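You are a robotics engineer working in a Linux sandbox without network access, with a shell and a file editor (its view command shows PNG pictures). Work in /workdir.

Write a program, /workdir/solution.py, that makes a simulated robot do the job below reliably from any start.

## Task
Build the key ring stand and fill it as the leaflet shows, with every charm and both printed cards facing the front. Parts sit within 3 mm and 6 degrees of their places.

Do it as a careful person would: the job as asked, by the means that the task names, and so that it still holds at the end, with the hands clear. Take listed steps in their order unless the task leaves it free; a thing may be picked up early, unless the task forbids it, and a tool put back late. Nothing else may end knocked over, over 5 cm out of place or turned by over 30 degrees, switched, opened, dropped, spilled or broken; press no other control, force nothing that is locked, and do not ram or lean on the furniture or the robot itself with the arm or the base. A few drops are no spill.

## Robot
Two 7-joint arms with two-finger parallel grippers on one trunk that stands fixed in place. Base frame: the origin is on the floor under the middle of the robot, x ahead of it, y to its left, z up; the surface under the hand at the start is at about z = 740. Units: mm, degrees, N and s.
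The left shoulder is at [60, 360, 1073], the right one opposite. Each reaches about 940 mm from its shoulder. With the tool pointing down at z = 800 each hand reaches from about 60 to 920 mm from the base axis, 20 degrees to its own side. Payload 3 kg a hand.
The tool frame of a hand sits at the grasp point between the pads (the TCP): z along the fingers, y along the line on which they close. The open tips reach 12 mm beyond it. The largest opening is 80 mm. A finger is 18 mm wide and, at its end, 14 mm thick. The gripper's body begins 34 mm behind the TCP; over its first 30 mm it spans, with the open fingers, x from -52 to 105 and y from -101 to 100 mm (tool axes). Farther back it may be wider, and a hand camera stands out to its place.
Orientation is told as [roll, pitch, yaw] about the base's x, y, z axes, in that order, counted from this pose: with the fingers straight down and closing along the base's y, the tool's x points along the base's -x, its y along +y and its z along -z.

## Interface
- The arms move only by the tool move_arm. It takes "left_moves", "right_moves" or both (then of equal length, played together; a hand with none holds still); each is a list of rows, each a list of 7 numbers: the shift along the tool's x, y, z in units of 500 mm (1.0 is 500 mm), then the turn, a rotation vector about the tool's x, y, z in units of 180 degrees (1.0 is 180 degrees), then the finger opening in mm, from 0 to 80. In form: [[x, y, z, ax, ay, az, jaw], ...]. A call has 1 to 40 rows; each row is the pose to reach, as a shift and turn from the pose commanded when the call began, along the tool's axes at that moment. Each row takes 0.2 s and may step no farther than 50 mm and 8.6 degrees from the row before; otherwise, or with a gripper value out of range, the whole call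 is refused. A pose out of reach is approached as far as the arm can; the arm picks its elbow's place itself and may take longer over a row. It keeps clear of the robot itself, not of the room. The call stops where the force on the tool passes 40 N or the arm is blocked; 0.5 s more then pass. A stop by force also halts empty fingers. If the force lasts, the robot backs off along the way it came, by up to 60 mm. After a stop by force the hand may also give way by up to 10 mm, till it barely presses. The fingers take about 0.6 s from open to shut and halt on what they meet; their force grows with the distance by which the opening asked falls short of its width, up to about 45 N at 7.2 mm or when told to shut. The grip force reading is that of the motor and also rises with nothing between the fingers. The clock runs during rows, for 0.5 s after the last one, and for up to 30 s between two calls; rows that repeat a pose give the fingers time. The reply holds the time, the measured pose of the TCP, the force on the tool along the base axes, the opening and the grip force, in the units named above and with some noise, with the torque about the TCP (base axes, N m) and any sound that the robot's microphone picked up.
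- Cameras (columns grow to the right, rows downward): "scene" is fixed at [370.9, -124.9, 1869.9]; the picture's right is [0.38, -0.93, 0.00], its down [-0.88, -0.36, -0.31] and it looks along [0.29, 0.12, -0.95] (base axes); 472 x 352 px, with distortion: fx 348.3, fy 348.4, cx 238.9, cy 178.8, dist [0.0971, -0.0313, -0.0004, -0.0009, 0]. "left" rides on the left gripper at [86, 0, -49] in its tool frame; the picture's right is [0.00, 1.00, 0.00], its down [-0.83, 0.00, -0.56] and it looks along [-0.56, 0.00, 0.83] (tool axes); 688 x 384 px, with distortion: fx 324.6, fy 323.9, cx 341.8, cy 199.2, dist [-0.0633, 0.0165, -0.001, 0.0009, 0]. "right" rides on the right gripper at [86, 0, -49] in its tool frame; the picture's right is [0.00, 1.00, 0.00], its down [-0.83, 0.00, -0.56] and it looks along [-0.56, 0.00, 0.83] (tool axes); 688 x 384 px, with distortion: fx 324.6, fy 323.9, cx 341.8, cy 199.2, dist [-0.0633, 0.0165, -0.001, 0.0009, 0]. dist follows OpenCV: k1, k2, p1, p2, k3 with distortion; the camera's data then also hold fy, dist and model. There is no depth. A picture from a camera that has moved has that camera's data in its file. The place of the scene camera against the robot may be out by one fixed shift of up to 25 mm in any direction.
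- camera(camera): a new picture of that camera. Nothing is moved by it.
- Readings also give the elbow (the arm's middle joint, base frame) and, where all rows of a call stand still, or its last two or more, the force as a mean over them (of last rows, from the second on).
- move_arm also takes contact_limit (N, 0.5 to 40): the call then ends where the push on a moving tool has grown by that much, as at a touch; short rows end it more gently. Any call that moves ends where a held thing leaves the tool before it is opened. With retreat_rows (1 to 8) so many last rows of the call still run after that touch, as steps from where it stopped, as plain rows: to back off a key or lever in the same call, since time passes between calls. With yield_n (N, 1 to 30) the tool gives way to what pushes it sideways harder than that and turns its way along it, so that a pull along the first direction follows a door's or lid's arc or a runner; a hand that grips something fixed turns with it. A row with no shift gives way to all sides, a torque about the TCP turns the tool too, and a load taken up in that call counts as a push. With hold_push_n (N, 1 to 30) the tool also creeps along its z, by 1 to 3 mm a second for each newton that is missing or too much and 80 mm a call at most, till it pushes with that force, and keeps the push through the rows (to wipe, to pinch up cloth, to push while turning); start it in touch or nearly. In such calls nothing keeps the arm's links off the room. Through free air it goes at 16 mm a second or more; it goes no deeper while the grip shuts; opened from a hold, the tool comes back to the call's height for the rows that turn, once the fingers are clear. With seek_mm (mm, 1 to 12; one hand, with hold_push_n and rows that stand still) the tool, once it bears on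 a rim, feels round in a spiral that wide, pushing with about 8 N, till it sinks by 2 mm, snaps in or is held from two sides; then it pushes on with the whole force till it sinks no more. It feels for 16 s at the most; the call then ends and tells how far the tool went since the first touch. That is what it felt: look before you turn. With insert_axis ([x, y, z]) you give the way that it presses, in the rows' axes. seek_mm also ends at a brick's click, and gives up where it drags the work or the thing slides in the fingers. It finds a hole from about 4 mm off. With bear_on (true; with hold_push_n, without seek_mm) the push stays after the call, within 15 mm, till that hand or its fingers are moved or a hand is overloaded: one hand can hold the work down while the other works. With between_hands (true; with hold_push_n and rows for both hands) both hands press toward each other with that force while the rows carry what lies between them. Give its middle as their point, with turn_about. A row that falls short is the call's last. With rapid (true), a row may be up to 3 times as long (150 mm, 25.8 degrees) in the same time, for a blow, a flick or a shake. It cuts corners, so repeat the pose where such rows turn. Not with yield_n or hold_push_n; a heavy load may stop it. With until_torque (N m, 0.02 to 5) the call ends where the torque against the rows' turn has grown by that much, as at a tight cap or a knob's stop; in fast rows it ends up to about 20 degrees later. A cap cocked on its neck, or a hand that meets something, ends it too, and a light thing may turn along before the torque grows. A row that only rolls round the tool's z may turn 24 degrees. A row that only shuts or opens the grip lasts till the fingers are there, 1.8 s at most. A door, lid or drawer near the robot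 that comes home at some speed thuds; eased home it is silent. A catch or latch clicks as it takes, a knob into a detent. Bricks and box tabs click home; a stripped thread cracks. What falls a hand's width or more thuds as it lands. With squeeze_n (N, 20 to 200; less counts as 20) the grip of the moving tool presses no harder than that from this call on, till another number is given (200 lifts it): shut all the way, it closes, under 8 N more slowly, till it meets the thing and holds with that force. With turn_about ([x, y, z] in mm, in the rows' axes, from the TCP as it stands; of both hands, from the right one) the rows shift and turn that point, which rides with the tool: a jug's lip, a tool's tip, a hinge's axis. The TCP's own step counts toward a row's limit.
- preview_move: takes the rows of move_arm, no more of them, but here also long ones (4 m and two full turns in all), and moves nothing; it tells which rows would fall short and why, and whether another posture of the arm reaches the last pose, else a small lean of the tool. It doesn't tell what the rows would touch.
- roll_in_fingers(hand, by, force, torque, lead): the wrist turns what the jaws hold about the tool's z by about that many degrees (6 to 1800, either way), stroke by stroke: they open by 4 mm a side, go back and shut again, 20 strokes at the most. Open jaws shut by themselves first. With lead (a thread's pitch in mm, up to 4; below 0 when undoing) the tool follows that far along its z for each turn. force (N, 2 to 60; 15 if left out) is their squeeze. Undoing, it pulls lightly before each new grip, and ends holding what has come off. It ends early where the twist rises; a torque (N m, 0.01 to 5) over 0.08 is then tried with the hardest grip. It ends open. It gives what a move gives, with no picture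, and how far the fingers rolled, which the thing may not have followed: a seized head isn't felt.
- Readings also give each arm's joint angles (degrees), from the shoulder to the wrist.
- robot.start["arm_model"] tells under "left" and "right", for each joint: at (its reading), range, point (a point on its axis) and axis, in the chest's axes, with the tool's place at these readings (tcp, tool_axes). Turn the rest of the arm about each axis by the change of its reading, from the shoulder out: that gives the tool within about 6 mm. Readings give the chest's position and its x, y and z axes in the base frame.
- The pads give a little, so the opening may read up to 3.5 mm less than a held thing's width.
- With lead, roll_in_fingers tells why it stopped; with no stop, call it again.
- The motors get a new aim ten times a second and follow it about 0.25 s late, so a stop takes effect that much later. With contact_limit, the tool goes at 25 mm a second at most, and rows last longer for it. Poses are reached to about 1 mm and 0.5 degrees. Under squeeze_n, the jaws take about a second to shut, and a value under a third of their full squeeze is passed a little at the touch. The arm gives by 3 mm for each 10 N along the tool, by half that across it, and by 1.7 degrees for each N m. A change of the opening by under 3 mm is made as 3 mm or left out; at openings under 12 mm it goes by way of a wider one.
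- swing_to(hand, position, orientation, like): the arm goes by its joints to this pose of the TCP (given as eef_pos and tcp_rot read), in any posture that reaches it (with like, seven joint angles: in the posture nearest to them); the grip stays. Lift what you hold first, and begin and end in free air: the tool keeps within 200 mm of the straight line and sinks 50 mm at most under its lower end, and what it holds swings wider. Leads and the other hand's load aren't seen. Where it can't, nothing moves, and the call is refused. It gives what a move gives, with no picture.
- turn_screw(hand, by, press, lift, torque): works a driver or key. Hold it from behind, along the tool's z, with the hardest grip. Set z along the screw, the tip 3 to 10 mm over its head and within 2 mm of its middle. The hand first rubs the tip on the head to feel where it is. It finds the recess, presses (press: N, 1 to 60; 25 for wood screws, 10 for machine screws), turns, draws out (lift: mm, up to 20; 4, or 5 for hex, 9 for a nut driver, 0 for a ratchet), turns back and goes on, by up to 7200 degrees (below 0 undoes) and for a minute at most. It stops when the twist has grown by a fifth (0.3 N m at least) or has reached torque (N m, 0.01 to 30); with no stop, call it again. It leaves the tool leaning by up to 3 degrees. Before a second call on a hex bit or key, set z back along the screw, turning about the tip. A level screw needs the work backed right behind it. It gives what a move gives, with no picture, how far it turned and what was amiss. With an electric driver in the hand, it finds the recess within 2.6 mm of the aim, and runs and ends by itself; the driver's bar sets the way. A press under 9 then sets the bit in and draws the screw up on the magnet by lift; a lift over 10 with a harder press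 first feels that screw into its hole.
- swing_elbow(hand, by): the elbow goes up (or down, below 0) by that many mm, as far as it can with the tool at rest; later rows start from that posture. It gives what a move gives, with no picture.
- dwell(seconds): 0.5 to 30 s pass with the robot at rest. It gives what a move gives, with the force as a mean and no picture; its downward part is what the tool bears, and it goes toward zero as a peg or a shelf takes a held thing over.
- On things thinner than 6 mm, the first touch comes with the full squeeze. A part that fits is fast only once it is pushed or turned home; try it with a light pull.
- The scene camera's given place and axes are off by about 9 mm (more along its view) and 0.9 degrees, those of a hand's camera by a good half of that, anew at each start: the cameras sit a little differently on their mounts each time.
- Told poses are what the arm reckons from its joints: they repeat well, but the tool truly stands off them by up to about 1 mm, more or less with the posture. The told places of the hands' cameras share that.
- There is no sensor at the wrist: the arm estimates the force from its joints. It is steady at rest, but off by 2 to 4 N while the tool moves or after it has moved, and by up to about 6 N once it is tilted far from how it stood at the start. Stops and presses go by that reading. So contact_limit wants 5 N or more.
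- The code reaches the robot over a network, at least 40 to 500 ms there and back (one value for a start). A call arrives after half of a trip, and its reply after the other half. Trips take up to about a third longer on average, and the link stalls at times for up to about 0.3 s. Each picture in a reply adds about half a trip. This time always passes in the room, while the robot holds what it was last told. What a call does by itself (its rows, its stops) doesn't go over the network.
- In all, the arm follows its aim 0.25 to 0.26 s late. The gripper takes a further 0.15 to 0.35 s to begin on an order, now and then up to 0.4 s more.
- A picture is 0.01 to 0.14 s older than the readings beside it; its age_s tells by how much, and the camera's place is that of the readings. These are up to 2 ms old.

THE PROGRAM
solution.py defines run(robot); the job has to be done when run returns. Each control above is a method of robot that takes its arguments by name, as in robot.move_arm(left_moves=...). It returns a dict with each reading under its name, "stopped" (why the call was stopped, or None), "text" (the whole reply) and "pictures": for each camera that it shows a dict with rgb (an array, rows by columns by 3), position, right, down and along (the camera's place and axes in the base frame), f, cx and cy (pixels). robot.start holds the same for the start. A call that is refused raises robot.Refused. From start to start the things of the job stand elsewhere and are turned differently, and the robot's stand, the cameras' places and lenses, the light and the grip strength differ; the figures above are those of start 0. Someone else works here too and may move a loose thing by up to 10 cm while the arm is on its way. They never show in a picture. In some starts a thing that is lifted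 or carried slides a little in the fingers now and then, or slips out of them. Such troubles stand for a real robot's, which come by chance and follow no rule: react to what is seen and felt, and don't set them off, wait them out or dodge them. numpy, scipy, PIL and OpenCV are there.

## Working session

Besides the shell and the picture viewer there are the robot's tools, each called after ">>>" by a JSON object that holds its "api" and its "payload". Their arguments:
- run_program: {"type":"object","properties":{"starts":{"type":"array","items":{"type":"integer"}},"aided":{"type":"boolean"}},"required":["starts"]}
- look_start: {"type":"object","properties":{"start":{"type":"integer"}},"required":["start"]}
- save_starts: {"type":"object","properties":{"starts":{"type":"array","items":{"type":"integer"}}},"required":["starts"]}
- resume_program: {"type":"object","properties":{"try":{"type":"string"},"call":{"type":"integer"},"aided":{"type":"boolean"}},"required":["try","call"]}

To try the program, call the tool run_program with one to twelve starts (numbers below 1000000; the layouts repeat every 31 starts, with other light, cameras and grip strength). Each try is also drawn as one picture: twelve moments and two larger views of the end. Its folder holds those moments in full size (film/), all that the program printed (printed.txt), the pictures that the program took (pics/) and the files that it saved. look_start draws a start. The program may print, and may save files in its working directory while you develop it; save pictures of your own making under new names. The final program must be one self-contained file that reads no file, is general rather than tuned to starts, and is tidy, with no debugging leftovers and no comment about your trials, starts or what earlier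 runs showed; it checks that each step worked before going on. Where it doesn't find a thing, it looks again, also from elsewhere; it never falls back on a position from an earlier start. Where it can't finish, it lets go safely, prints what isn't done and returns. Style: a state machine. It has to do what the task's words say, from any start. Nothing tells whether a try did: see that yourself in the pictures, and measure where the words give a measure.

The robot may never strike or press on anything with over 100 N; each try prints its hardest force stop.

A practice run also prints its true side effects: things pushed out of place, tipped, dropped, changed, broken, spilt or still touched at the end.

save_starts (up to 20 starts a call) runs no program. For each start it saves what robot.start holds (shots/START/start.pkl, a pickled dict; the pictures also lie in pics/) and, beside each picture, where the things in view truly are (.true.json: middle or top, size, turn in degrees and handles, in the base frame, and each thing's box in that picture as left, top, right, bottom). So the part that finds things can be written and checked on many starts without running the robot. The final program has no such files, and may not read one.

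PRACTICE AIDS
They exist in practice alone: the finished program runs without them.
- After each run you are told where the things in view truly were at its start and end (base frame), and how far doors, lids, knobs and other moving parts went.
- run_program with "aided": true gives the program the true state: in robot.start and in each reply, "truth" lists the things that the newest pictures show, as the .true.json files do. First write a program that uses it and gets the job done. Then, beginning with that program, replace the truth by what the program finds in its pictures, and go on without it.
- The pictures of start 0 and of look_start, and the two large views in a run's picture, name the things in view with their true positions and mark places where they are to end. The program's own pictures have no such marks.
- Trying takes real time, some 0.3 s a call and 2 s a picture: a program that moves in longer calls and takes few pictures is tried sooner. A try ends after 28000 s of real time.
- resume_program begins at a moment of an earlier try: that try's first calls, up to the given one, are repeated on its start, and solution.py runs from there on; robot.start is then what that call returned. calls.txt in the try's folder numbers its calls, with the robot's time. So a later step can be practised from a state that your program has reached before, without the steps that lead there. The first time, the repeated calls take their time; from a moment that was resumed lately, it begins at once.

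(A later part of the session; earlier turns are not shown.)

View /workdir/runs/049_start228/film.png

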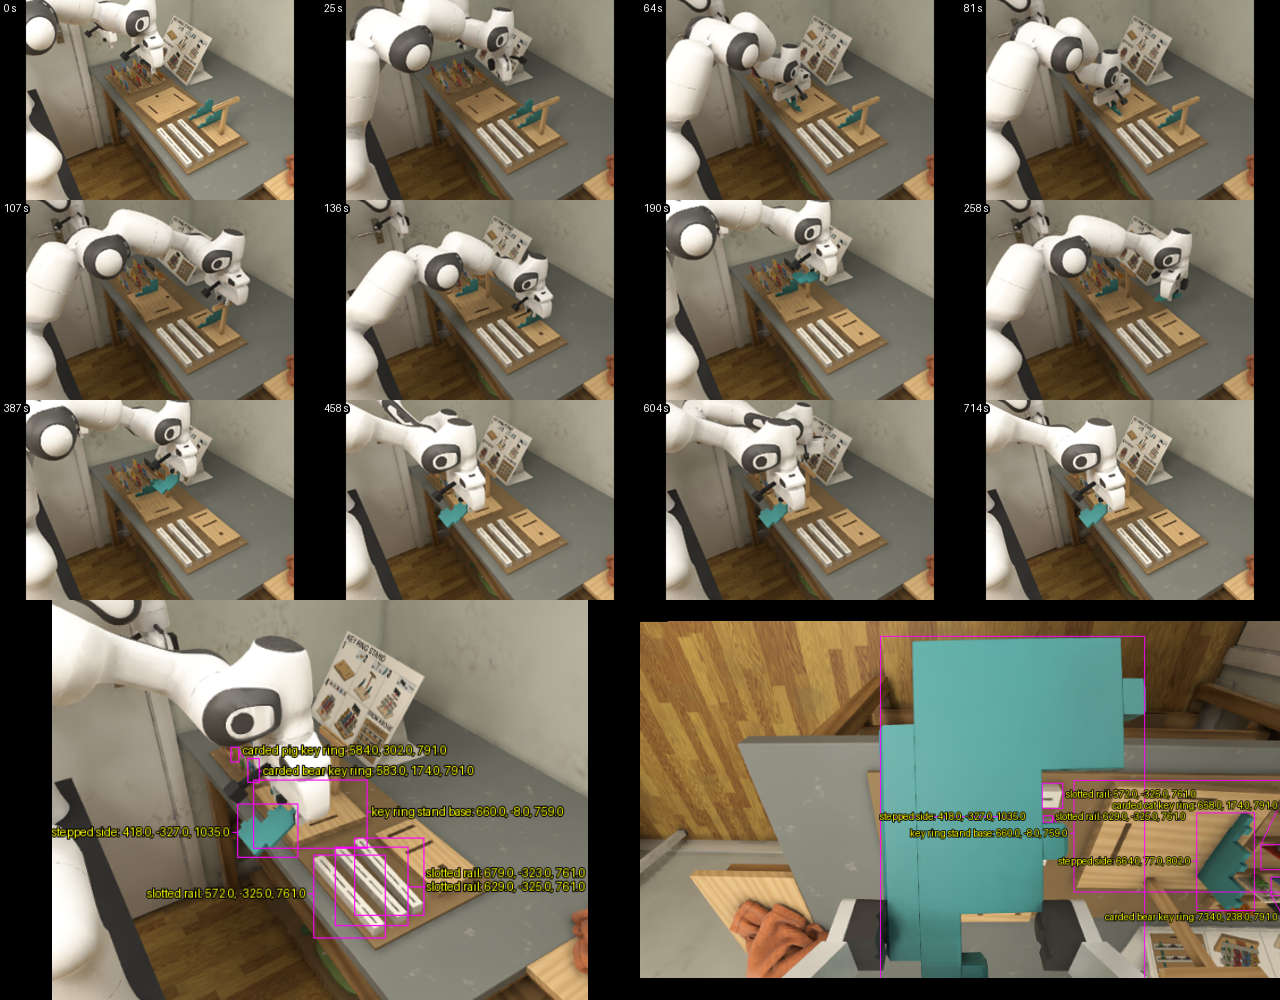

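```bash
cd /workdir && wc -l src/*.py && grep -n "^def \|^class \|^    def " src/f_arms.py src/g_plans.py src/j_job.py
```

```text
   180 src/a_geometry.py
   102 src/b_kit.py
   181 src/c_vision.py
   148 src/d_search.py
   164 src/e_stray.py
   191 src/f_arms.py
   522 src/g_plans.py
   790 src/j_job.py
  2278 total
src/f_arms.py:12:class Trouble(Exception):
src/f_arms.py:16:class Stopped(Trouble):
src/f_arms.py:20:class Arm:
src/f_arms.py:23:    def __init__(self, robot, side):
src/f_arms.py:37:    def read(self, reply):
src/f_arms.py:43:    def fingers(self):
src/f_arms.py:47:    def look(self, *watched):
src/f_arms.py:55:    def posed(self, angles):
src/f_arms.py:63:    def posture(self, target, like=None):
src/f_arms.py:80:    def strain(self, first, second):
src/f_arms.py:89:    def swing(self, target):
src/f_arms.py:106:    def lift_elbow(self):
src/f_arms.py:112:    def stretch_left(self, target):
src/f_arms.py:118:    def wrist_angle(self, target):
src/f_arms.py:124:    def margin(self, target):
src/f_arms.py:129:    def wrist_from_wall(self, target):
src/f_arms.py:132:    def within_reach(self, target):
src/f_arms.py:140:    def _coordinates(self, target):
src/f_arms.py:149:    def between(self, start, end, step):
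src/f_arms.py:160:    def path(self, *legs):
src/f_arms.py:167:    def move(self, *legs, jaw=None):
src/f_arms.py:172:def drive(paths):
src/g_plans.py:22:class Seat:
src/g_plans.py:36:    def pose(self):
src/g_plans.py:40:def halfway(seats):
src/g_plans.py:45:def leaflet(base):
src/g_plans.py:51:    def chained(first, seats):
src/g_plans.py:75:class Grip:
src/g_plans.py:83:class Handling:
src/g_plans.py:95:    def grips(self):
src/g_plans.py:99:    def free_grips(self):
src/g_plans.py:111:def grips_round(corners, axis):
src/g_plans.py:127:def edge_grips(offsets, z):
src/g_plans.py:133:def leaning_grips(*variants):
src/g_plans.py:163:class Plan:
src/g_plans.py:177:    def handling(self):
src/g_plans.py:181:    def hold(self):
src/g_plans.py:186:    def taking(self):
src/g_plans.py:190:    def entry(self):
src/g_plans.py:194:    def key(self):
src/g_plans.py:197:    def stations(self):
src/g_plans.py:210:class Push(Plan):
src/g_plans.py:214:    def length(self):
src/g_plans.py:218:    def key(self):
src/g_plans.py:221:    def stations(self):
src/g_plans.py:225:def lies_low(target):
src/g_plans.py:230:def backed_off(target, by):
src/g_plans.py:234:def obstacles(parts, *without):
src/g_plans.py:239:def room(solids, targets, gap, load=()):
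src/g_plans.py:246:def merit(clearance, margin, cost):
src/g_plans.py:253:def best_plan(parts, options, failed):
src/g_plans.py:271:def transfers(arms, offered, seats):
src/g_plans.py:280:def pick_ups(arms, parts, part):
src/g_plans.py:290:def scoops(arms, parts, card):
src/g_plans.py:318:def slides(card, solids, rack, edge):
src/g_plans.py:347:def pushes(arms, parts, card, rack, edge):
src/g_plans.py:374:def settings(plan, seats):
src/g_plans.py:384:def leaves_room(hold, opening, other):
src/g_plans.py:390:def plan_hand_over(giving, arms, parts, seats, failed):
src/g_plans.py:392:    def apart(plan):
src/g_plans.py:411:def meetings(giving, taking):
src/g_plans.py:429:def plan_drag(arms, parts, handles, ways):
src/g_plans.py:451:def level_way(*stations):
src/g_plans.py:460:def crowding(base, parts, places, wanted):
src/g_plans.py:467:def overhang(board, places):
src/g_plans.py:473:def building_site(base, board, parts, arm):
src/g_plans.py:483:def ways_to_site(base, board, parts, site):
src/g_plans.py:485:    def trouble(places):
src/g_plans.py:501:def plan_route(arm, parts, goal, gap):
src/j_job.py:18:class State(Enum):
src/j_job.py:39:def lean_of(part):
src/j_job.py:43:def resting_height(part):
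src/j_job.py:47:def levelled(part, place=None):
src/j_job.py:53:class Job:
src/j_job.py:56:    def __init__(self, robot):
src/j_job.py:65:    def run(self):
src/j_job.py:75:    def after_trouble(self, state, trouble):
src/j_job.py:110:    def travel(self, arm, goal, jaw=None):
src/j_job.py:120:    def rise(self, arm):
src/j_job.py:130:    def park(self, arm):
src/j_job.py:137:    def other(self, arm):
src/j_job.py:140:    def held_by(self, arm):
src/j_job.py:143:    def family(self, part):
src/j_job.py:148:    def add(self, *arguments, **named):
src/j_job.py:152:    def measure(self, picture, root):
src/j_job.py:168:    def loose(self):
src/j_job.py:173:    def refit(self, picture, part, near, far):
src/j_job.py:188:    def seen_pose(self, picture, part):
src/j_job.py:195:    def locate(self, pictures, part, region, last_known=False):
src/j_job.py:218:    def survey(self):
src/j_job.py:257:    def find_kit(self, pictures):
src/j_job.py:273:    def tell_colours(self, pictures):
src/j_job.py:284:    def due(self):
src/j_job.py:289:    def choose(self):
src/j_job.py:310:    def plans(self, due):
src/j_job.py:339:    def base_is_caught(self):
src/j_job.py:342:    def plan_for_base(self, degrees, distance):
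src/j_job.py:351:    def plan_for_room(self, card):
src/j_job.py:355:    def drag_rack(self, dx, dy):
src/j_job.py:364:    def drag_base(self, ways):
src/j_job.py:371:    def offered_for(self, seat):
src/j_job.py:377:    def take(self):
src/j_job.py:399:    def close_on(self, plan, target):
src/j_job.py:409:    def book(self, plan, target):
src/j_job.py:417:    def place_of(self, part):
src/j_job.py:424:    def drag(self):
src/j_job.py:443:    def hoist(self):
src/j_job.py:453:    def end_drag(self, arm, carrier):
src/j_job.py:460:    def follow_twist(self, arm, carrier, hold, pried):
src/j_job.py:469:    def let_go(self, plan, by=30):
src/j_job.py:473:    def set_in(self):
src/j_job.py:497:    def look_holding(self, arm, *watched):
src/j_job.py:503:    def feel_in(self, arm, goal, seat):
src/j_job.py:528:    def check(self):
src/j_job.py:539:    def tick_off(self, seat, part):
src/j_job.py:544:    def front_view(self, arm, height):
src/j_job.py:550:    def astray(self, picture, parts):
src/j_job.py:557:    def retreat(self):
src/j_job.py:563:    def search(self):
src/j_job.py:586:    def recover(self):
src/j_job.py:614:    def find_near(self, spot, part, others, expected):
src/j_job.py:632:    def measure_around(self, pictures, parts):
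src/j_job.py:644:    def push(self):
src/j_job.py:660:    def pick_up(self):
src/j_job.py:671:    def examine(self):
src/j_job.py:698:    def sort_out(self, ring, colour):
src/j_job.py:709:    def regrip(self):
src/j_job.py:729:    def hand_over(self):
src/j_job.py:752:    def inspect(self):
src/j_job.py:766:    def set_down(self):
src/j_job.py:782:    def finish(self):
src/j_job.py:789:def run(robot):
```

```bash
cd /workdir && cat src/f_arms.py
```

```text
# ---------------------------------------------------------------------------------------- arms

FAST, CAREFUL, SLOW, CREEP = 45.0, 20.0, 8.0, 2.5     # mm a row
ROW_TURN = 8.0                                        # degrees a row
ARM_SPAN, WRIST_BEHIND, WRIST_ASIDE = 719.0, 207.0, 88.0
WRIST_RANGE = (-200.0, 110.0)
WRIST_RADIUS, HAND_RADIUS = 106.0, 130.0              # with room to spare
REST_JOINTS = [0, -29, 0, 149, 0, 60, 0]
JOINT_RESERVE = [8, 8, 8, 8, 25, 8, 8]


class Trouble(Exception):
    """Something did not go as planned; the state machine decides what comes next."""


class Stopped(Trouble):
    """A move was cut short."""


class Arm:
    """One arm: its readings, the pose it was last told, and what it can reach."""

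    def __init__(self, robot, side):
        start = robot.start
        self.robot, self.side, self.sign = robot, side, 1 if side == "left" else -1
        self.model = {key: np.array(value, float) for key, value in start["arm_model"][side].items()}
        self.chest = pose(*start["chest position"])
        self.shoulder = apply(self.chest, self.model["point"][1])
        self.read(start)
        self.aim, self.jaw = self.pose, float(np.clip(self.gap, 0, 80))
        self.mount = self.told_mount = inv(self.pose) @ told_pose(start["pictures"][side])
        self.grasp = Part("grasp", None, np.eye(4), self)     # carries the held part as it slides
        self.rest = tool(440, 345 * self.sign, 1060)
        self.wall = 530.0                                     # y of the wall at the table's left end
        self.jams = 0                                         # moves in a row that its posture did not allow

    def read(self, reply):
        self.pose = tool(*reply[f"{self.side}_eef_pos"], *reply[f"{self.side}_tcp_rot"])
        self.gap = reply[f"{self.side}_finger_gap"]
        self.force = np.array(reply[f"{self.side}_wrist_force"])
        self.joints = reply[f"{self.side}_joint angles"]

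    def fingers(self):
        """Where the fingers may block a view."""
        return self.pose, [corners + [[-1.5], [1.5]] for corners in hand_boxes(self.gap)[:6]]

    def look(self, *watched):
        """Lets the arms come to rest and takes a picture; later moves count from where they truly stand."""
        reply = self.robot.dwell(seconds=0.5)
        for arm in (self, *watched):
            arm.read(reply)
            arm.aim = arm.pose
        return Picture(self.robot.camera(camera=self.side)["pictures"][self.side], self, watched)

    def posed(self, angles):
        """The pose of the tool and the place of the elbow at these joint angles."""
        model, frames = self.model, [self.chest]
        turns = Rotation.from_rotvec(model["axis"] * (angles - model["at"])[:, None], degrees=True).as_matrix()
        for turn, point in zip(turns, model["point"]):
            frames.append(frames[-1] @ np.r_[np.c_[turn, point - turn @ point], [[0, 0, 0, 1]]])
        return frames[-1] @ frame_of(model["tcp"], *model["tool_axes"][1:]), apply(frames[3], model["point"][3])

    def posture(self, target, like=None):
        """Joint angles that reach the pose with the elbow up and off the wall, or None."""
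        def misfit(angles):
            hand, elbow = self.posed(angles)
            return np.r_[to_vector(inv(target) @ hand) * [1, 1, 1, 3, 3, 3],
                         max(self.sign * elbow[1] - max(330, -target[1, 3]), 0) / 20, (angles - REST_JOINTS)[:6] / 50]

        low, high = self.model["range"].T + np.outer([1, -1], JOINT_RESERVE)
        upright = [*REST_JOINTS[:6], self.wrist_angle(target)]
        reaching = [0, 35, 0, 120, 0, -10, -self.sign * heading(target @ DOWNWARD)]
        for start in (upright, reaching) if like is None else [like]:
            result = least_squares(misfit, np.clip(start, low + 1, high - 1), bounds=(low, high),
                                   max_nfev=40, ftol=1e-3)
            if np.abs(result.fun[:7]).max() < 1.5:
                return result.x
        return None

    def strain(self, first, second):
        """How near the elbow and the wrist come to their stops on a short way from one pose to another."""
        start = self.posture(first)
        end = None if start is None else self.posture(second, start)
        if end is None or np.abs(end - start).max() > 45:
            return np.inf
        elbow, wrist = np.abs([start, end]).max(0)[3:5]
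        return max(elbow - 150, 0) / 4 + max(wrist - 110, 0) / 8

    def swing(self, target):
        """Goes to the pose by the joints; tells whether there is such a way."""
        turns = Rotation.from_matrix((target @ DOWNWARD)[:3, :3]).as_euler("xyz", degrees=True)
        posture = self.posture(target)
        if posture is None:
            return False
        try:
            reply = self.robot.swing_to(hand=self.side, position=target[:3, 3].tolist(),
                                        orientation=turns.tolist(), like=posture.tolist())
        except self.robot.Refused:
            return False
        self.read(reply)
        self.aim, self.jams = self.pose, 0
        if reply["stopped"]:
            raise Stopped(reply["stopped"])
        return True

    def lift_elbow(self):
        """Takes an elbow that has sunk sideways up again, with the tool at rest."""
        with suppress(self.robot.Refused):
            self.read(self.robot.swing_elbow(hand=self.side, by=300))
            self.aim = self.pose

    def stretch_left(self, target):
        """By how many mm the arm could still stretch at this pose."""
        axis = target[:3, 2]
        away = target[:3, 3] - WRIST_BEHIND * axis - self.shoulder
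        return ARM_SPAN - np.linalg.norm(away - WRIST_ASIDE * unit(away - (away @ axis) * axis))

    def wrist_angle(self, target):
        """About what the last joint reads at this pose, with the elbow up."""
        forearm = unit(target[:3, 3] - WRIST_BEHIND * target[:3, 2] - self.shoulder) - [0, 0, 0.55]
        x, y, _ = forearm @ target[:3, :3]
        return wrapped(45 - self.sign * np.degrees(np.arctan2(y, -x))) - 45

    def margin(self, target):
        """The stretch that is left, or a negative number where the wrist would be at its stop or at the wall."""
        free = WRIST_RANGE[0] < self.wrist_angle(target) < WRIST_RANGE[1] and self.wrist_from_wall(target) > 0
        return self.stretch_left(target) if free else -100.0

    def wrist_from_wall(self, target):
        return self.wall - WRIST_RADIUS - target[1, 3] + WRIST_BEHIND * target[1, 2]

    def within_reach(self, target):
        """The pose itself, or one drawn toward the shoulder as far as is needed."""
        target = pose(y=min(self.wall - HAND_RADIUS - target[1, 3], self.wrist_from_wall(target), 0)) @ target
        inward = unit((self.shoulder - target[:3, 3]) * [1, 1, 0])
        while self.stretch_left(target) < 4 and (self.shoulder - target[:3, 3]) @ inward > 300:
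            target = pose(*(3 * inward)) @ target
        return target

    def _coordinates(self, target):
        """Place, lean and twist of a pose, with the twist counted the way that the wrist can turn."""
        hinge = np.cross([0, 0, -1], target[:3, 2])
        lean = unit(hinge) * np.degrees(np.arctan2(np.linalg.norm(hinge), -target[2, 2]))
        twist = heading(from_vector(np.r_[0, 0, 0, -lean]) @ target @ DOWNWARD)
        dx, dy, _ = target[:3, 3] - self.shoulder
        rough = np.degrees(np.arctan2(dy, dx)) + self.sign * self.wrist_angle(target)
        return np.r_[target[:3, 3], lean[:2], rough + wrapped(twist - rough)]

    def between(self, start, end, step):
        """Poses from start (not included) to end, a step apart, and half that at either end."""
        first, last = self._coordinates(start), self._coordinates(end)
        change = last - first
        if abs(wrapped(change[5])) < 40:
            change[5] = wrapped(change[5])
        turn = np.linalg.norm(change[3:5]) + abs(change[5])
        count = int(np.ceil(max(np.linalg.norm(change[:3]) / step, turn / ROW_TURN, 1e-3)))
        shares = np.r_[(np.arange(count) + 0.5) / count, 1] if count > 1 else [1]
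        return [from_vector(np.r_[c[:5], 0]) @ tool(yaw=c[5]) for c in first + np.outer(shares, change)]

    def path(self, *legs):
        """The rows' poses for legs of (goal, step)."""
        poses = [self.aim]
        for goal, step in legs:
            poses += self.between(poses[-1], goal, step)
        return poses[1:]

    def move(self, *legs, jaw=None):
        self.jaw = self.jaw if jaw is None else jaw
        drive({self: self.path(*legs) or [self.aim]})


def drive(paths):
    """Plays the arms' paths together, and raises Stopped where they are not followed to the end."""
    robot, length = next(iter(paths)).robot, max(map(len, paths.values()))
    for first in range(0, length, 40):
        moves, ends = {}, {}
        for arm, path in paths.items():
            targets = [path[min(k, len(path) - 1)] for k in range(first, min(first + 40, length))]
            steps = [to_vector(inv(arm.aim) @ target) / np.repeat([500, 180], 3) for target in targets]
            moves[f"{arm.side}_moves"] = [[*map(float, step), float(arm.jaw)] for step in steps]
            ends[arm] = targets[-1]
        reply = robot.move_arm(**moves)
        reason = reply["stopped"] or ("out of reach" if "out of reach" in reply["text"] else None)
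        for arm in paths:
            arm.read(reply)
            arm.aim = arm.pose if reason else ends[arm]
            arm.jams = arm.jams + 1 if reason and ("reach" in reason or "blocked" in reason) else 0
        if reason:
            raise Stopped(reason)
```

```bash
cd /workdir && cat src/g_plans.py
```

```text
# ------------------------------------------------------------------------------------ planning

CARD_LEAN = 3.2                # key rings tip forward in their slots under the weight of the charm
HOVER = 16.0                   # height over the rim of a seat from which it is looked at
BITES = (7.0, 11.0)            # how far the finger tips may reach onto a fallen part
GRAZE = 1.2                    # how much nearer than usual they may come to what it lies on
STEEPEST = 44                  # slant at which a card can still be pinched
KEPT, JUT = 9.0, 24.0          # how far the middle of a pushed card stays on the table, and how far the card juts out
LONGEST_PUSH = 130.0
PUSH_LEANS = [(0, 0), (12, 0), (24, 0), (36, 0), (-20, 0),     # of a pushing hand, ahead and aside
              *itertools.product((0, 24), (-10, -20, 10))]
FLOORS = (TABLE_Z, BOARD_Z, RACK_TOP - 13, RACK_TOP - 5, RACK_TOP, DECK_Z)
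MEETING = pose(620, 0, 1110)   # where one hand takes a part from the other
STAND_OFF = 90.0               # how far from there each hand waits
OVER_LOW = 70.0                # height over a nearly level grip at which the hand turns
STAND_AT = np.array([660.0, 0.0])
RACK_TO_BOARD = pose(7.4, -300, BOARD_Z - RACK_TOP)
RACK_TO_TABLE = pose(-196.6, 310, TABLE_Z - RACK_TOP)


@dataclass(eq=False)
class Seat:
    """A place in the stand: the name of the part that belongs there, and what it sits on."""
    label: str
    wants: str
    local: np.ndarray
    host: "Seat" = None
    depth: float = SEAT_DEPTH
    drop: float = 0.0          # the last stretch, where the hand has no room and the part slides down alone
    by_way_of: "Seat" = None   # where the part can be set down to be gripped anew
    after: tuple = ()          # the seats that are to be filled first
    part: Part = None
    put_off: bool = False

    @property
    def pose(self):
        return self.local if self.host is None else self.host.part.pose @ self.local


def halfway(seats):
    """The free places by way of which a part can get into these seats."""
    return [seat.by_way_of for seat in seats if seat.by_way_of and seat.by_way_of.part is None]


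def leaflet(base):
    """The seats in the leaflet's order.

    The hand needs the room over the rows behind the one that it fills, and the sign leaves the inner
    back slots open from the side only; the outer slots of the middle row serve to change the grip.
    """
    def chained(first, seats):
        for earlier, later in itertools.pairwise([first, *((seat,) for seat in seats)]):
            later[0].after = earlier
        return seats

    floor = Seat("base", "base", None, part=base)
    uprights = (*(Seat(f"{name} side", "side", pose(0, y), floor) for name, y in (("right", -85), ("left", 85))),
                Seat("post", "post", pose(82, 0, -2), floor, depth=SEAT_DEPTH + 2))
    rails = [Seat(f"rail {row + 1}", "rail", pose(x, 0, top + 24), floor, depth=9)
             for row, (x, top) in enumerate(STEPS)]
    sign = Seat("sign", "sign", pose(z=176), uprights[2])
    price = Seat("price card", "price card", pose(-88), floor, drop=6)
    rings = []
    for inner, outer in (("red", "white"), ("blue", "yellow")):
        half = [Seat(f"{colour} key ring in row {row + 1}", colour, pose(0, COLUMNS[colour]), rails[row])
                for row, colour in ((0, outer), (0, inner), (1, inner), (2, inner), (2, outer), (1, outer))]
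        for seat in half[2:5]:
            seat.by_way_of = half[5]
        rings += chained((price,), half)
    rings.sort(key=lambda seat: seat.host is not rails[0])
    return [*uprights, *chained(uprights, [*rails, sign, price]), *rings]


@dataclass(eq=False)
class Grip:
    """A pose of the tool in a part's frame, the width of what it closes on, and how awkward it is."""
    pose: np.ndarray
    width: float
    cost: float


@dataclass
class Handling:
    """How a kind of part is held: as it is set in, and by which boxes, across which axes, when it has fallen."""
    shape: Shape
    thickness: float
    openings: tuple            # the usual one first
    poses: list                # of the tool, each with its cost
    holds: list
    turns: tuple = (0,)        # turns about z that leave it the same
    circles: tuple = (1.0, 1.7, 2.5)     # radii in which it is led round on a rim that it has met
    knob_grips: tuple = ()

    @cached_property
    def grips(self):
        return [Grip(place, self.thickness, cost) for place, cost in self.poses]

    @cached_property
    def free_grips(self):
        """All the grips on its holds that keep the hand clear of the rest of it."""
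        itself, grips = Solids([(np.eye(4), self.shape.bulk)]), list(self.knob_grips)
        for corners, axis in self.holds:
            width, found = np.ptp(corners[:, axis]), list(grips_round(corners, axis))
            clear = np.min([room(itself, [backed_off(place, by) for place, _ in found], width + 3)
                            for by in (0, 20)], 0)
            grips += [Grip(place, width, 4 * (1 - share) + np.linalg.norm(place[:3, 3] - self.shape.middle) / 60)
                      for (place, share), clearance in zip(found, clear) if clearance > 1.4]
        return grips


def grips_round(corners, axis):
    """Poses of the tool that close across one axis of a box, each with the share of the pads that lies on it."""
    half, closing = np.ptp(corners, axis=0) / 2, np.eye(3)[axis]
    pads = grid_probes(0, np.linspace(-8, 8, 7), [0], np.linspace(-6.5, 11.5, 10))[:, :3]
    for angle in range(0, 360, 15):
        frame = frame_of(corners.mean(0), closing, np.roll(closing, 1)) @ pose(pitch=angle)
        x, z = frame[:3, 0], frame[:3, 2]
        span = np.abs(x) @ half
        for aside, bite in itertools.product(np.linspace(-span, span, 2 * int(span / 10) + 3)[1:-1], BITES):
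            entry = np.max(-(half + np.sign(z) * aside * x) / (np.abs(z) + 1e-9))
            place = frame @ pose(aside, 0, entry + bite - 12)
            share = (np.abs(apply(place, pads) - corners.mean(0)) < half).all(1).mean()
            if share > 0.25:
                yield from ((place @ pose(yaw=turn), share) for turn in (0, 180))


def edge_grips(offsets, z):
    """Grips from above across a part's x, at these distances from its middle, the camera either way."""
    return [(tool(0, way * offset, z, yaw=yaw), cost + (0.3 if way * yaw > 0 else 0))
            for offset, cost in offsets for way in ((1, -1) if offset else (1,)) for yaw in (-90, 90)]


def leaning_grips(*variants):
    """Grips across a part's x with the wrist toward either end of it and the camera on top."""
    return [(tool(0, way * offset, z, pitch=lean, yaw=way * 90), cost)
            for offset, z, lean, cost in variants for way in (1, -1)]


HANDLING = {handling.shape: handling for handling in (
    Handling(SIDE, 9, (24,), [(tool(-2, 0, 40, pitch=-lean) @ pose(yaw=turn), abs(lean) / 10 + turn / 180)
                              for lean in (0, 10, 20, 30, -10) for turn in (0, 180)],
             [*((corners, 1) for corners in SIDE.boxes[:4]), (box((24, 68), 4.5, (44, 70)), 0),
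              (box((-26, -8), 4.5, (-SEAT_DEPTH, 42)), 2), (box((-74, -56), 4.5, (0, 14)), 2)]),
    Handling(POST, 16, (30,), [(tool(0, -25, 168, pitch=lean, yaw=90), abs(lean) / 10)
                               for lean in (0, -10, -20, -30, 10)],
             [(POST.boxes[0], 0), (POST.boxes[0], 1), (POST.boxes[1], 0), (POST.boxes[1], 2)],
             turns=(0, 180), circles=(3.0, 4.5, 6.0)),
    Handling(RAIL, 26, (38, 31), [(grip, cost + extra) for z, extra in ((-6, 0), (1, 2)) for grip, cost
                                  in edge_grips([(0, 0), (30, 0.5), (55, 1), (80, 1.5), (104, 2), (112, 4)], z)],
             [(RAIL.boxes[0], 0), (RAIL.boxes[0], 2)], turns=(0, 180)),
    Handling(SIGN, 2, (14,), edge_grips([(0, 0), (20, 0.5), (40, 1)], 42)
             + leaning_grips((20, 40, 15, 1.5), (10, 40, 32, 2.5)), [(SIGN.boxes[0], 0)]),
    Handling(PRICE_CARD, 2, (14,), edge_grips([(0, 0), (15, 1)], 29)
             + leaning_grips((15, 27, 15, 1.5), (18, 25, 30, 2.5)), [(PRICE_CARD.boxes[0], 0)]),
    Handling(KEY_RING, 2, (14,), edge_grips([(0, 0), (11, 0.5)], 52.5) + leaning_grips((27, 39, 70, 2)),
             [(KEY_RING.boxes[0], 0)],
             knob_grips=[Grip(pose(-15, 0, 15, roll=angle) @ pose(z=aside, pitch=90), 22,
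                              2 + abs(angle) / 90 + abs(aside) / 4)
                         for angle in range(-180, 180, 10) for aside in (0, -5.5, 5.5)]))}


@dataclass
class Plan:
    """One errand: an arm takes a part by a grip, then sets it in a seat or drags its carrier along."""
    arm: Arm
    part: Part
    grip: Grip
    opening: float
    turn: float = 0.0
    seat: Seat = None
    drag: list = None
    sweep: tuple = ()          # the poses by which the hand stands up a card that it has pinched at a slant
    attempts: int = 0
    examined: bool = False

    @property
    def handling(self):
        return HANDLING[self.part.shape]

    @property
    def hold(self):
        """The pose of the tool in the part's frame as it is before the turn."""
        return pose(yaw=self.turn) @ self.grip.pose

    @property
    def taking(self):
        return self.sweep[-1] if self.sweep else self.part.upright @ self.hold

    @property
    def entry(self):
        return self.sweep[0] if self.sweep else self.taking

    @property
    def key(self):
        return self.arm, self.part, self.grip, self.turn

    def stations(self):
        """The poses that the hand has to reach with open and with shut fingers."""
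        opened, shut = [], []
        if not self.part.held:
            opened += [backed_off(self.entry, by) for by in (GRAZE if self.sweep else 0, 15, 30)]
            shut += [*self.sweep[2::2], raised(self.taking, SEAT_DEPTH + HOVER)]
        if self.seat:
            seated = raised(self.seat.pose @ self.grip.pose, self.seat.drop)
            opened += [seated, backed_off(seated, 15)]
            shut += [raised(seated, self.seat.depth + HOVER)]
        return opened, shut


class Push(Plan):
    """An errand without a grip: the finger tips slide a card along, by the poses of the sweep."""

    @property
    def length(self):
        return distance_between(self.sweep[0], self.sweep[-1])

    @property
    def key(self):
        return self.part, self.turn, self.opening

    def stations(self):
        return [raised(self.sweep[0], by) for by in (15, 30)], [raised(place, 3) for place in self.sweep]


def lies_low(target):
    """Whether the tool is so nearly level that the wrist has to roll over."""
    return bool(target[2, 2] > -0.3 or (target[2, 2] > -0.75 and target[0, 2] > 0.3))


def backed_off(target, by):
    return target @ pose(z=-by)


def obstacles(parts, *without):
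    return Solids([(part.pose, part.shape.bulk) for part in parts
                   if not any(part.rides_on(other) for other in without)])


def room(solids, targets, gap, load=()):
    """The clearance of the hand, and of the (pose in the hand, boxes) of its load, at each pose."""
    bodies = [(np.eye(4), hand_boxes(gap)), *load]
    hands = Solids([(target @ local, boxes) for target in targets for local, boxes in bodies])
    return hands.clearances(solids).reshape(len(targets), -1).min(1)


def merit(clearance, margin, cost):
    """How good a plan is; minus infinity where it cannot be done."""
    if clearance < 1.5 or margin < 3:
        return -np.inf
    return min(clearance, 6) + min(margin, 18) / 4 - cost


def best_plan(parts, options, failed):
    """The best of the (plan, cost) options that can be done, or None; those that have failed come last."""
    best, best_merit, solids = None, -np.inf, cache(lambda part: obstacles(parts, part))
    for plan, cost in options:
        opened, shut = plan.stations()
        margin = min(plan.arm.margin(target) for target in opened + shut)
        cost += np.linalg.norm(opened[0][:2, 3] - plan.arm.shoulder[:2]) / 1000
        cost += 5 * failed.count(plan.key) if failed.count(plan.key) < 3 else np.inf
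        if merit(np.inf, margin, cost) > best_merit:
            clearance = min(*room(solids(plan.part), opened, plan.opening),
                            *room(solids(plan.part), shut, plan.grip.width))
            if plan.part.fallen and tilt(opened[0] @ DOWNWARD) > 20 and merit(clearance, margin, cost) > best_merit:
                cost += plan.arm.strain(raised(opened[-1], OVER_LOW), opened[0])
            if merit(clearance, margin, cost) > best_merit:
                best, best_merit = plan, merit(clearance, margin, cost)
    return best


def transfers(arms, offered, seats):
    """The options for bringing one of the offered parts into one of the seats by a usual grip."""
    for part in offered:
        handling = HANDLING[part.shape]
        for arm, seat, (rank, opening), turn, grip in itertools.product(
                arms, seats, enumerate(handling.openings), handling.turns, handling.grips):
            yield Plan(arm, part, grip, opening, turn, seat), grip.cost + 5 * rank


def pick_ups(arms, parts, part):
    """The options for taking a fallen part by any grip at all."""
    solids = obstacles(parts, part)
    for grip in HANDLING[part.shape].free_grips:
        taking = part.pose @ grip.pose
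        if taking[2, 2] < 0.3 and room(solids, [taking], grip.width + 5)[0] > 1.5:
            for arm, (spare, cost) in itertools.product(arms, ((12, 0), (6, 1))):
                yield Plan(arm, part, grip, grip.width + spare), grip.cost + cost + tilt(taking @ DOWNWARD) / 45


def scoops(arms, parts, card):
    """The options for a card that lies too flat: pinched at a slant, it swings into line as its edge rises."""
    corners, solids = card.shape.boxes[0], obstacles(parts, card)
    half, up = np.ptp(corners, axis=0) / 2, np.sign(card.pose[2, 0]) * np.eye(3)[0]
    for outward in (*np.eye(3)[1:], *-np.eye(3)[1:]):
        edge = frame_of(corners.mean(0) + outward * half - up, up, -outward)
        length, span = 2 * np.abs(outward) @ half, np.abs(edge[:3, 0]) @ half - 8
        lying = card.pose @ edge
        askew = np.degrees(np.arcsin(lying[2, 0]))
        for slant, aside, twist, turn in itertools.product(
                (20, 30, 38, STEEPEST), np.linspace(-span, span, 7), np.array([0, -18, 18]) - askew, (0, 180)):
            def gap(lifted, bite):
                angle = np.radians(slant - lifted)
                return bite * np.tan(angle) + 2 / np.cos(angle)

            def hand(lifted, bite):
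                return (lying @ pose(z=length, roll=lifted) @ pose(aside, 0, -length, roll=slant - lifted)
                        @ pose(0, gap(lifted, bite) / 2, pitch=twist) @ pose(z=bite - 12, yaw=turn))

            bite = next((bite for bite in (7, 5.5, 4, 3, 2) if hand(0, bite)[2, 2] < -0.4
                         and room(solids, [backed_off(hand(0, bite), GRAZE)], gap(0, bite) + 10)[0] > 1.5), None)
            if bite:
                sweep = tuple(hand(lifted, bite) for lifted in np.linspace(0, slant, slant // 8 + 2))
                grip = Grip(edge @ pose(aside, 1, pitch=twist) @ pose(z=bite - 12, yaw=turn), 2, 0)
                cost = 16 / bite + (slant / 30) ** 2 + abs(aside) / span + abs(twist) / 12 + length / 60
                yield from ((Plan(arm, card, grip, gap(0, bite) + 10, sweep=sweep), cost) for arm in arms)


def slides(card, solids, rack, edge):
    """Direction, length and cost of the ways by which a card gets to the table's front edge, or to a free lane there.

    On the rack it keeps to its trough and stops as it tips over the end; from on top, it then leans there.
    """
    (front, right, low), (back, left, high) = Solids([(raised(card.pose, 1.5), card.shape.bulk)]).bounds()
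    to_go = min(Solids([(card.pose, card.shape.bulk)]).centre[:, 0].min() - KEPT, front + JUT) - edge
    lane = box((edge, back), (right - 6, left + 6), (low, high))
    x, y, z = apply(inv(rack.pose), card.middle)
    on_rack = abs(x) < RACK_ROWS[-1] and abs(y) < RACK_END and z > -13
    for angle in heading(rack.pose) + np.array([-90, 90]) if on_rack else (0, -20, 20, -45, 45, -75, 75, -90, 90):
        way = -pose(yaw=angle)[:3, 0]
        tipping = RACK_END + 5 - y * np.sign(way[1]) if on_rack else ENDLESS
        lengths = np.arange(0, min(max(to_go, 1) / max(-way[0], 0.01), 600), 2.0)
        shifts, rests = [pose(*(length * way)) for length in lengths], to_go + lengths * way[0]
        slid = Solids([(raised(shift @ card.pose, 1.5), card.shape.bulk) for shift in shifts])
        clearances = slid.clearances(solids).reshape(len(shifts), -1).min(1)
        free = np.logical_and.accumulate(clearances > min(clearances[0], 0) - 2)
        leads_on = (rests < 3) | (Solids([(shift, [lane]) for shift in shifts]).clearances(solids) > 0)
        if on_rack:
            leads_on = (lengths > tipping) & (leads_on | (z > -3))
        costs = np.where(free & leads_on, rests / 40 + lengths / 200 + (rests >= 3), np.inf)
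        if costs.argmin() > 1:
            length = lengths[costs.argmin()]
            length -= 20 * (length > 45 and rests[costs.argmin()] < 3)      # the last stretch is measured anew
            square = np.abs(way @ card.pose[:3, 1:3]).max() > 0.97           # one that lies askew soon slips off
            yield angle, min(length, tipping, LONGEST_PUSH if square else LONGEST_PUSH / 2), costs.min()


def pushes(arms, parts, card, rack, edge):
    """The options for pushing a card with the finger tips, which should meet it on both sides of its middle."""
    itself, behind = Solids([(card.pose, card.shape.bulk)]), np.arange(90, 0, -1.5)
    rim, (low, high) = apply(card.pose, card.shape.points), np.array(itself.bounds())[:, 2]
    for (angle, length, cost), floor, (yaw, gap), (lean, slant) in itertools.product(
            slides(card, obstacles(parts, card), rack, edge), [floor for floor in FLOORS if low - 6 < floor < high - 1],
            ((0, 16), (180, 16), (0, 0), (180, 0), (90, 0), (-90, 0), (None, 0)), PUSH_LEANS):
        yaw = -angle if yaw is None else yaw       # square to the table instead of to the way
        way, across = -pose(yaw=angle)[:3, 0], pose(yaw=angle)[:3, 1]
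        hand = pose(yaw=angle) @ pose(roll=slant * np.sign(angle or 1), pitch=-lean) @ tool(yaw=yaw)
        fingers = hand_boxes(gap)[:6]
        hand = pose(*(card.middle - 12 * hand[:3, 2])[:2], floor - Solids([(hand, fingers)]).bounds()[0][2]) @ hand
        near = [arm for arm in arms if arm.margin(hand) > 0]
        rear, tips = rim[(rim - card.middle) @ way < 0], Solids([(raised(pose(*(-100 * way)) @ hand, 0.6), fingers)])
        for aside in (0, -4, 4, -8, 8) if near else ():
            met = (rear[tips.hide(rear - aside * across, card.middle - ENDLESS * way)] - card.middle) @ across
            straddle = min(met.max(initial=0), -met.min(initial=0))
            if straddle > 2:
                start = pose(*(aside * across)) @ hand
                coming = Solids([(pose(*(-by * way)) @ raised(start, up), fingers) for by in behind for up in (1, 12)])
                touch = behind[(coming.clearances(itself).reshape(len(behind), -1).min(1) < 0).argmax()]
                sweep = [pose(*((by - touch) * way)) @ start for by in np.linspace(-7, length, 10)]
                effort = cost + 20 / straddle + np.hypot(lean, 2 * slant) / 15
                effort += max(floor - low, 0) / 4 + 12 / (high - floor)
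                yield from ((Push(arm, card, Grip(np.eye(4), gap, 0), gap, angle, sweep=sweep), effort) for arm in near)


def settings(plan, seats):
    """The options for setting a held part in by the grip that it is held with, if that is like a usual one."""
    held = inv(plan.part.pose) @ plan.arm.pose
    for seat, turn in itertools.product(seats, plan.handling.turns):
        grip = Grip(pose(yaw=-turn) @ held, plan.grip.width, 0)
        unlike = min(angle_between(grip.pose, usual.pose) for usual in plan.handling.grips)
        if unlike < 32:
            yield Plan(plan.arm, plan.part, grip, plan.handling.openings[0], turn, seat), unlike / 10


def leaves_room(hold, opening, other):
    """The clearance between a hand that comes or goes at this pose and the other plan's hand."""
    others = Solids([(other.hold, hand_boxes(gap)) for gap in (other.grip.width, other.opening)])
    return room(others, [backed_off(hold, by) for by in (0, 25, 50)], opening).min()


def plan_hand_over(giving, arms, parts, seats, failed):
    """The other hand's grip on a held part: one to set it in with, or else one that leaves room for that."""
    def apart(plan):
        return min(leaves_room(plan.hold, plan.opening, giving), leaves_room(giving.hold, giving.opening, plan))

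    part, taker = giving.part, next(arm for arm in arms if arm is not giving.arm)
    options = [(plan, cost + 40 / apart(plan)) for plan, cost in transfers([taker], [part], seats) if apart(plan) > 6]
    direct = best_plan(parts, options, failed)
    final = direct or best_plan(parts, transfers(arms, [part], seats), failed)
    if direct or not final:
        return direct
    best, best_merit = None, -np.inf
    for grip in giving.handling.free_grips:
        plan = Plan(taker, part, grip, grip.width + 12)
        cost = grip.cost + 5 * failed.count(plan.key)
        if 14 - cost > best_merit and apart(plan) > 4:
            value = min(apart(plan), 18) / 3 + np.clip(leaves_room(plan.hold, plan.opening, final), 0, 16) / 2 - cost
            best, best_merit = (plan, value) if value > best_merit else (best, best_merit)
    return best


def meetings(giving, taking):
    """Poses of a part in which both hands can hold it, each from its own side; the easiest first."""
    left, right = sorted((giving, taking), key=lambda plan: -plan.arm.sign)
    wrists = [backed_off(plan.hold, WRIST_BEHIND)[:3, 3] for plan in (left, right)]
    middle = (left.hold + right.hold)[:3, 3] / 2
    between = frame_of(middle, wrists[0] - wrists[1], (wrists[0] + wrists[1]) / 2 - middle + [1e-3, 2e-3, 3e-3])
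    found = []
    for pitch, yaw in itertools.product(range(-180, 180, 20), (0, -20, 20)):
        place = MEETING @ pose(yaw=yaw) @ pose(pitch=pitch) @ inv(between)
        hands = [(plan.arm, place @ backed_off(plan.hold, by)) for plan in (left, right) for by in (0, STAND_OFF)]
        if all(arm.margin(hand) > 10 and hand[0, 2] > -0.3 and hand[2, 2] < 0.3 for arm, hand in hands):
            found.append((sum(hand[2, 2] - hand[0, 2] for arm, hand in hands) + abs(yaw) / 40, place, hands))
    for _, place, hands in sorted(found, key=lambda entry: entry[0]):
        postures = [arm.posture(hand) for arm, hand in hands]
        if all(posture is not None and posture[5] > 20 for posture in postures):
            yield place


def plan_drag(arms, parts, handles, ways):
    """The grip on one of the handles with which their carrier gets farthest along one of the ways."""
    best, best_merit = None, -np.inf
    for part, way in itertools.product(handles, ways):
        handling, carrier = HANDLING[part.shape], part.root
        opening = handling.openings[0]
        standing, passed = obstacles(parts, part), obstacles(parts, carrier)
        for arm, grip in itertools.product(arms, handling.grips):
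            taking = part.upright @ grip.pose
            targets = [place @ inv(carrier.pose) @ taking for place in way]
            able = np.array([arm.margin(target) for target in targets]) > 5
            able &= np.abs(np.diff([arm.wrist_angle(target) for target in [taking, *targets]])) < 90
            count = np.cumprod(able).sum()
            if count and arm.margin(taking) > 5:
                count = np.cumprod(room(passed, targets[:count], opening) > 5).sum()
                value = merit(room(standing, [taking], opening)[0], arm.margin(backed_off(taking, 30)), grip.cost)
                value -= len(way) - count + 10 * (count < len(way))
                if count and value > best_merit:
                    best, best_merit = Plan(arm, part, grip, opening, drag=way[:count]), value
    return best


def level_way(*stations):
    """Level poses a short step apart through stations of (x, y, yaw)."""
    way = []
    for start, end in itertools.pairwise(np.array(stations, float)):
        count = int(np.ceil(max(np.linalg.norm(end[:2] - start[:2]) / 10, abs(end[2] - start[2]) / 4)))
        way += [pose(x, y, DECK_Z, yaw=yaw) for x, y, yaw in np.linspace(start, end, count + 1)[1:]]
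    return way


def crowding(base, parts, places, wanted):
    """For each place of the base, how badly it falls short of the wanted distance from other things."""
    others = Solids([(part.pose, part.shape.bulk) for part in parts
                     if not part.rides_on(base) and part.shape not in GROUND])
    return np.maximum(wanted - Solids([(place, BASE.boxes) for place in places]).clearances(others), 0) ** 2


def overhang(board, places):
    """For each place of the base, how far its feet come too near the front or back edge of the board."""
    feet = np.array([apply(inv(board.pose) @ place, BASE_FEET)[:, 0] for place in places])
    return np.maximum(np.abs(feet).max(1) + 10 - BOARD.boxes[0][1, 0], 0)


def building_site(base, board, parts, arm):
    """A free spot for the base, facing the robot, where the arm that brings the key rings reaches all of it."""
    spots = np.array(list(itertools.product(STAND_AT[0] + np.arange(0, 90, 5.0), np.arange(-110, 40, 5.0))))
    places = [pose(x, y, DECK_Z) for x, y in spots]
    farthest = tool(0, COLUMNS["white"] - 11, 140, yaw=-90)
    shortfall = np.maximum([15 - arm.margin(place @ farthest) for place in places], 0)
    cost = crowding(base, parts, places, 22) / 3 + np.linalg.norm((spots - STAND_AT) * [1.5, 1], axis=1)
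    return spots[(cost + 5 * shortfall + 3 * overhang(board, places)).argmin()]


def ways_to_site(base, board, parts, site):
    """The clearest way there: slide to a spot, turn on it, slide on; either way round if that is close."""
    def trouble(places):
        return crowding(base, parts, places, 10) + overhang(board, places) ** 2

    start, yaw = base.pose[:2, 3], heading(base.pose)
    spots = [start, site, *itertools.product(np.arange(680, 800, 10.0), np.arange(-110, 50, 8.0))]
    options = []
    for first in [yaw] + ([yaw - 360 * np.sign(yaw)] if abs(yaw) > 150 else []):
        turns = [pose(z=DECK_Z, yaw=angle) for angle in np.linspace(first, 0, 16)]
        turning = trouble([pose(*spot) @ turn for spot in spots for turn in turns])
        detours = [np.linalg.norm(spot - start) + np.linalg.norm(spot - site) for spot in np.array(spots)]
        promising = np.argsort(turning.reshape(len(spots), -1).sum(1) + detours)[:8]
        ways = [level_way((*start, first), (*spots[k], first), (*spots[k], 0), (*site, 0)) for k in promising]
        options.append(min(ways, key=lambda way: trouble(way).sum() + 5 * len(way)))
    return options


def plan_route(arm, parts, goal, gap):
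    """Legs that take the hand and its load to the goal over everything, no higher than need be."""
    held = [part for part in parts if part.rides_on(arm)]
    load = [(inv(arm.pose) @ part.pose, part.shape.bulk) for part in held]
    solids, start = obstacles(parts, arm), arm.aim
    ends = room(solids, [start, goal], gap, load)
    best, best_slack = None, -np.inf
    for rise in (None, 0, 20, 40, 65, 90, 120, 150, 185, 220, 260):
        corners = [] if rise is None else [
            arm.within_reach(raised(end, max(start[2, 3], goal[2, 3]) + rise - end[2, 3])) for end in (start, goal)]
        samples = [target for a, b in itertools.pairwise([start, *corners, goal]) for target in arm.between(a, b, 12)]
        gone = np.array([[np.linalg.norm((target - end)[:3, 3]) for end in (start, goal)] for target in samples])
        needed = np.minimum((ends - 1.5 + 0.2 * np.maximum(gone - 20, 0)).min(1), 20)
        slack = (room(solids, samples, gap, load) - needed).min()
        if slack > best_slack + 0.5 or slack >= 0:
            best, best_slack = corners, slack
        if slack >= 0:
            break
    corners = [corner for corner in best if min(np.linalg.norm(corner - end) for end in (start, goal)) > 0.5]
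    return [(corner, FAST) for corner in corners] + [(goal, FAST)]
```

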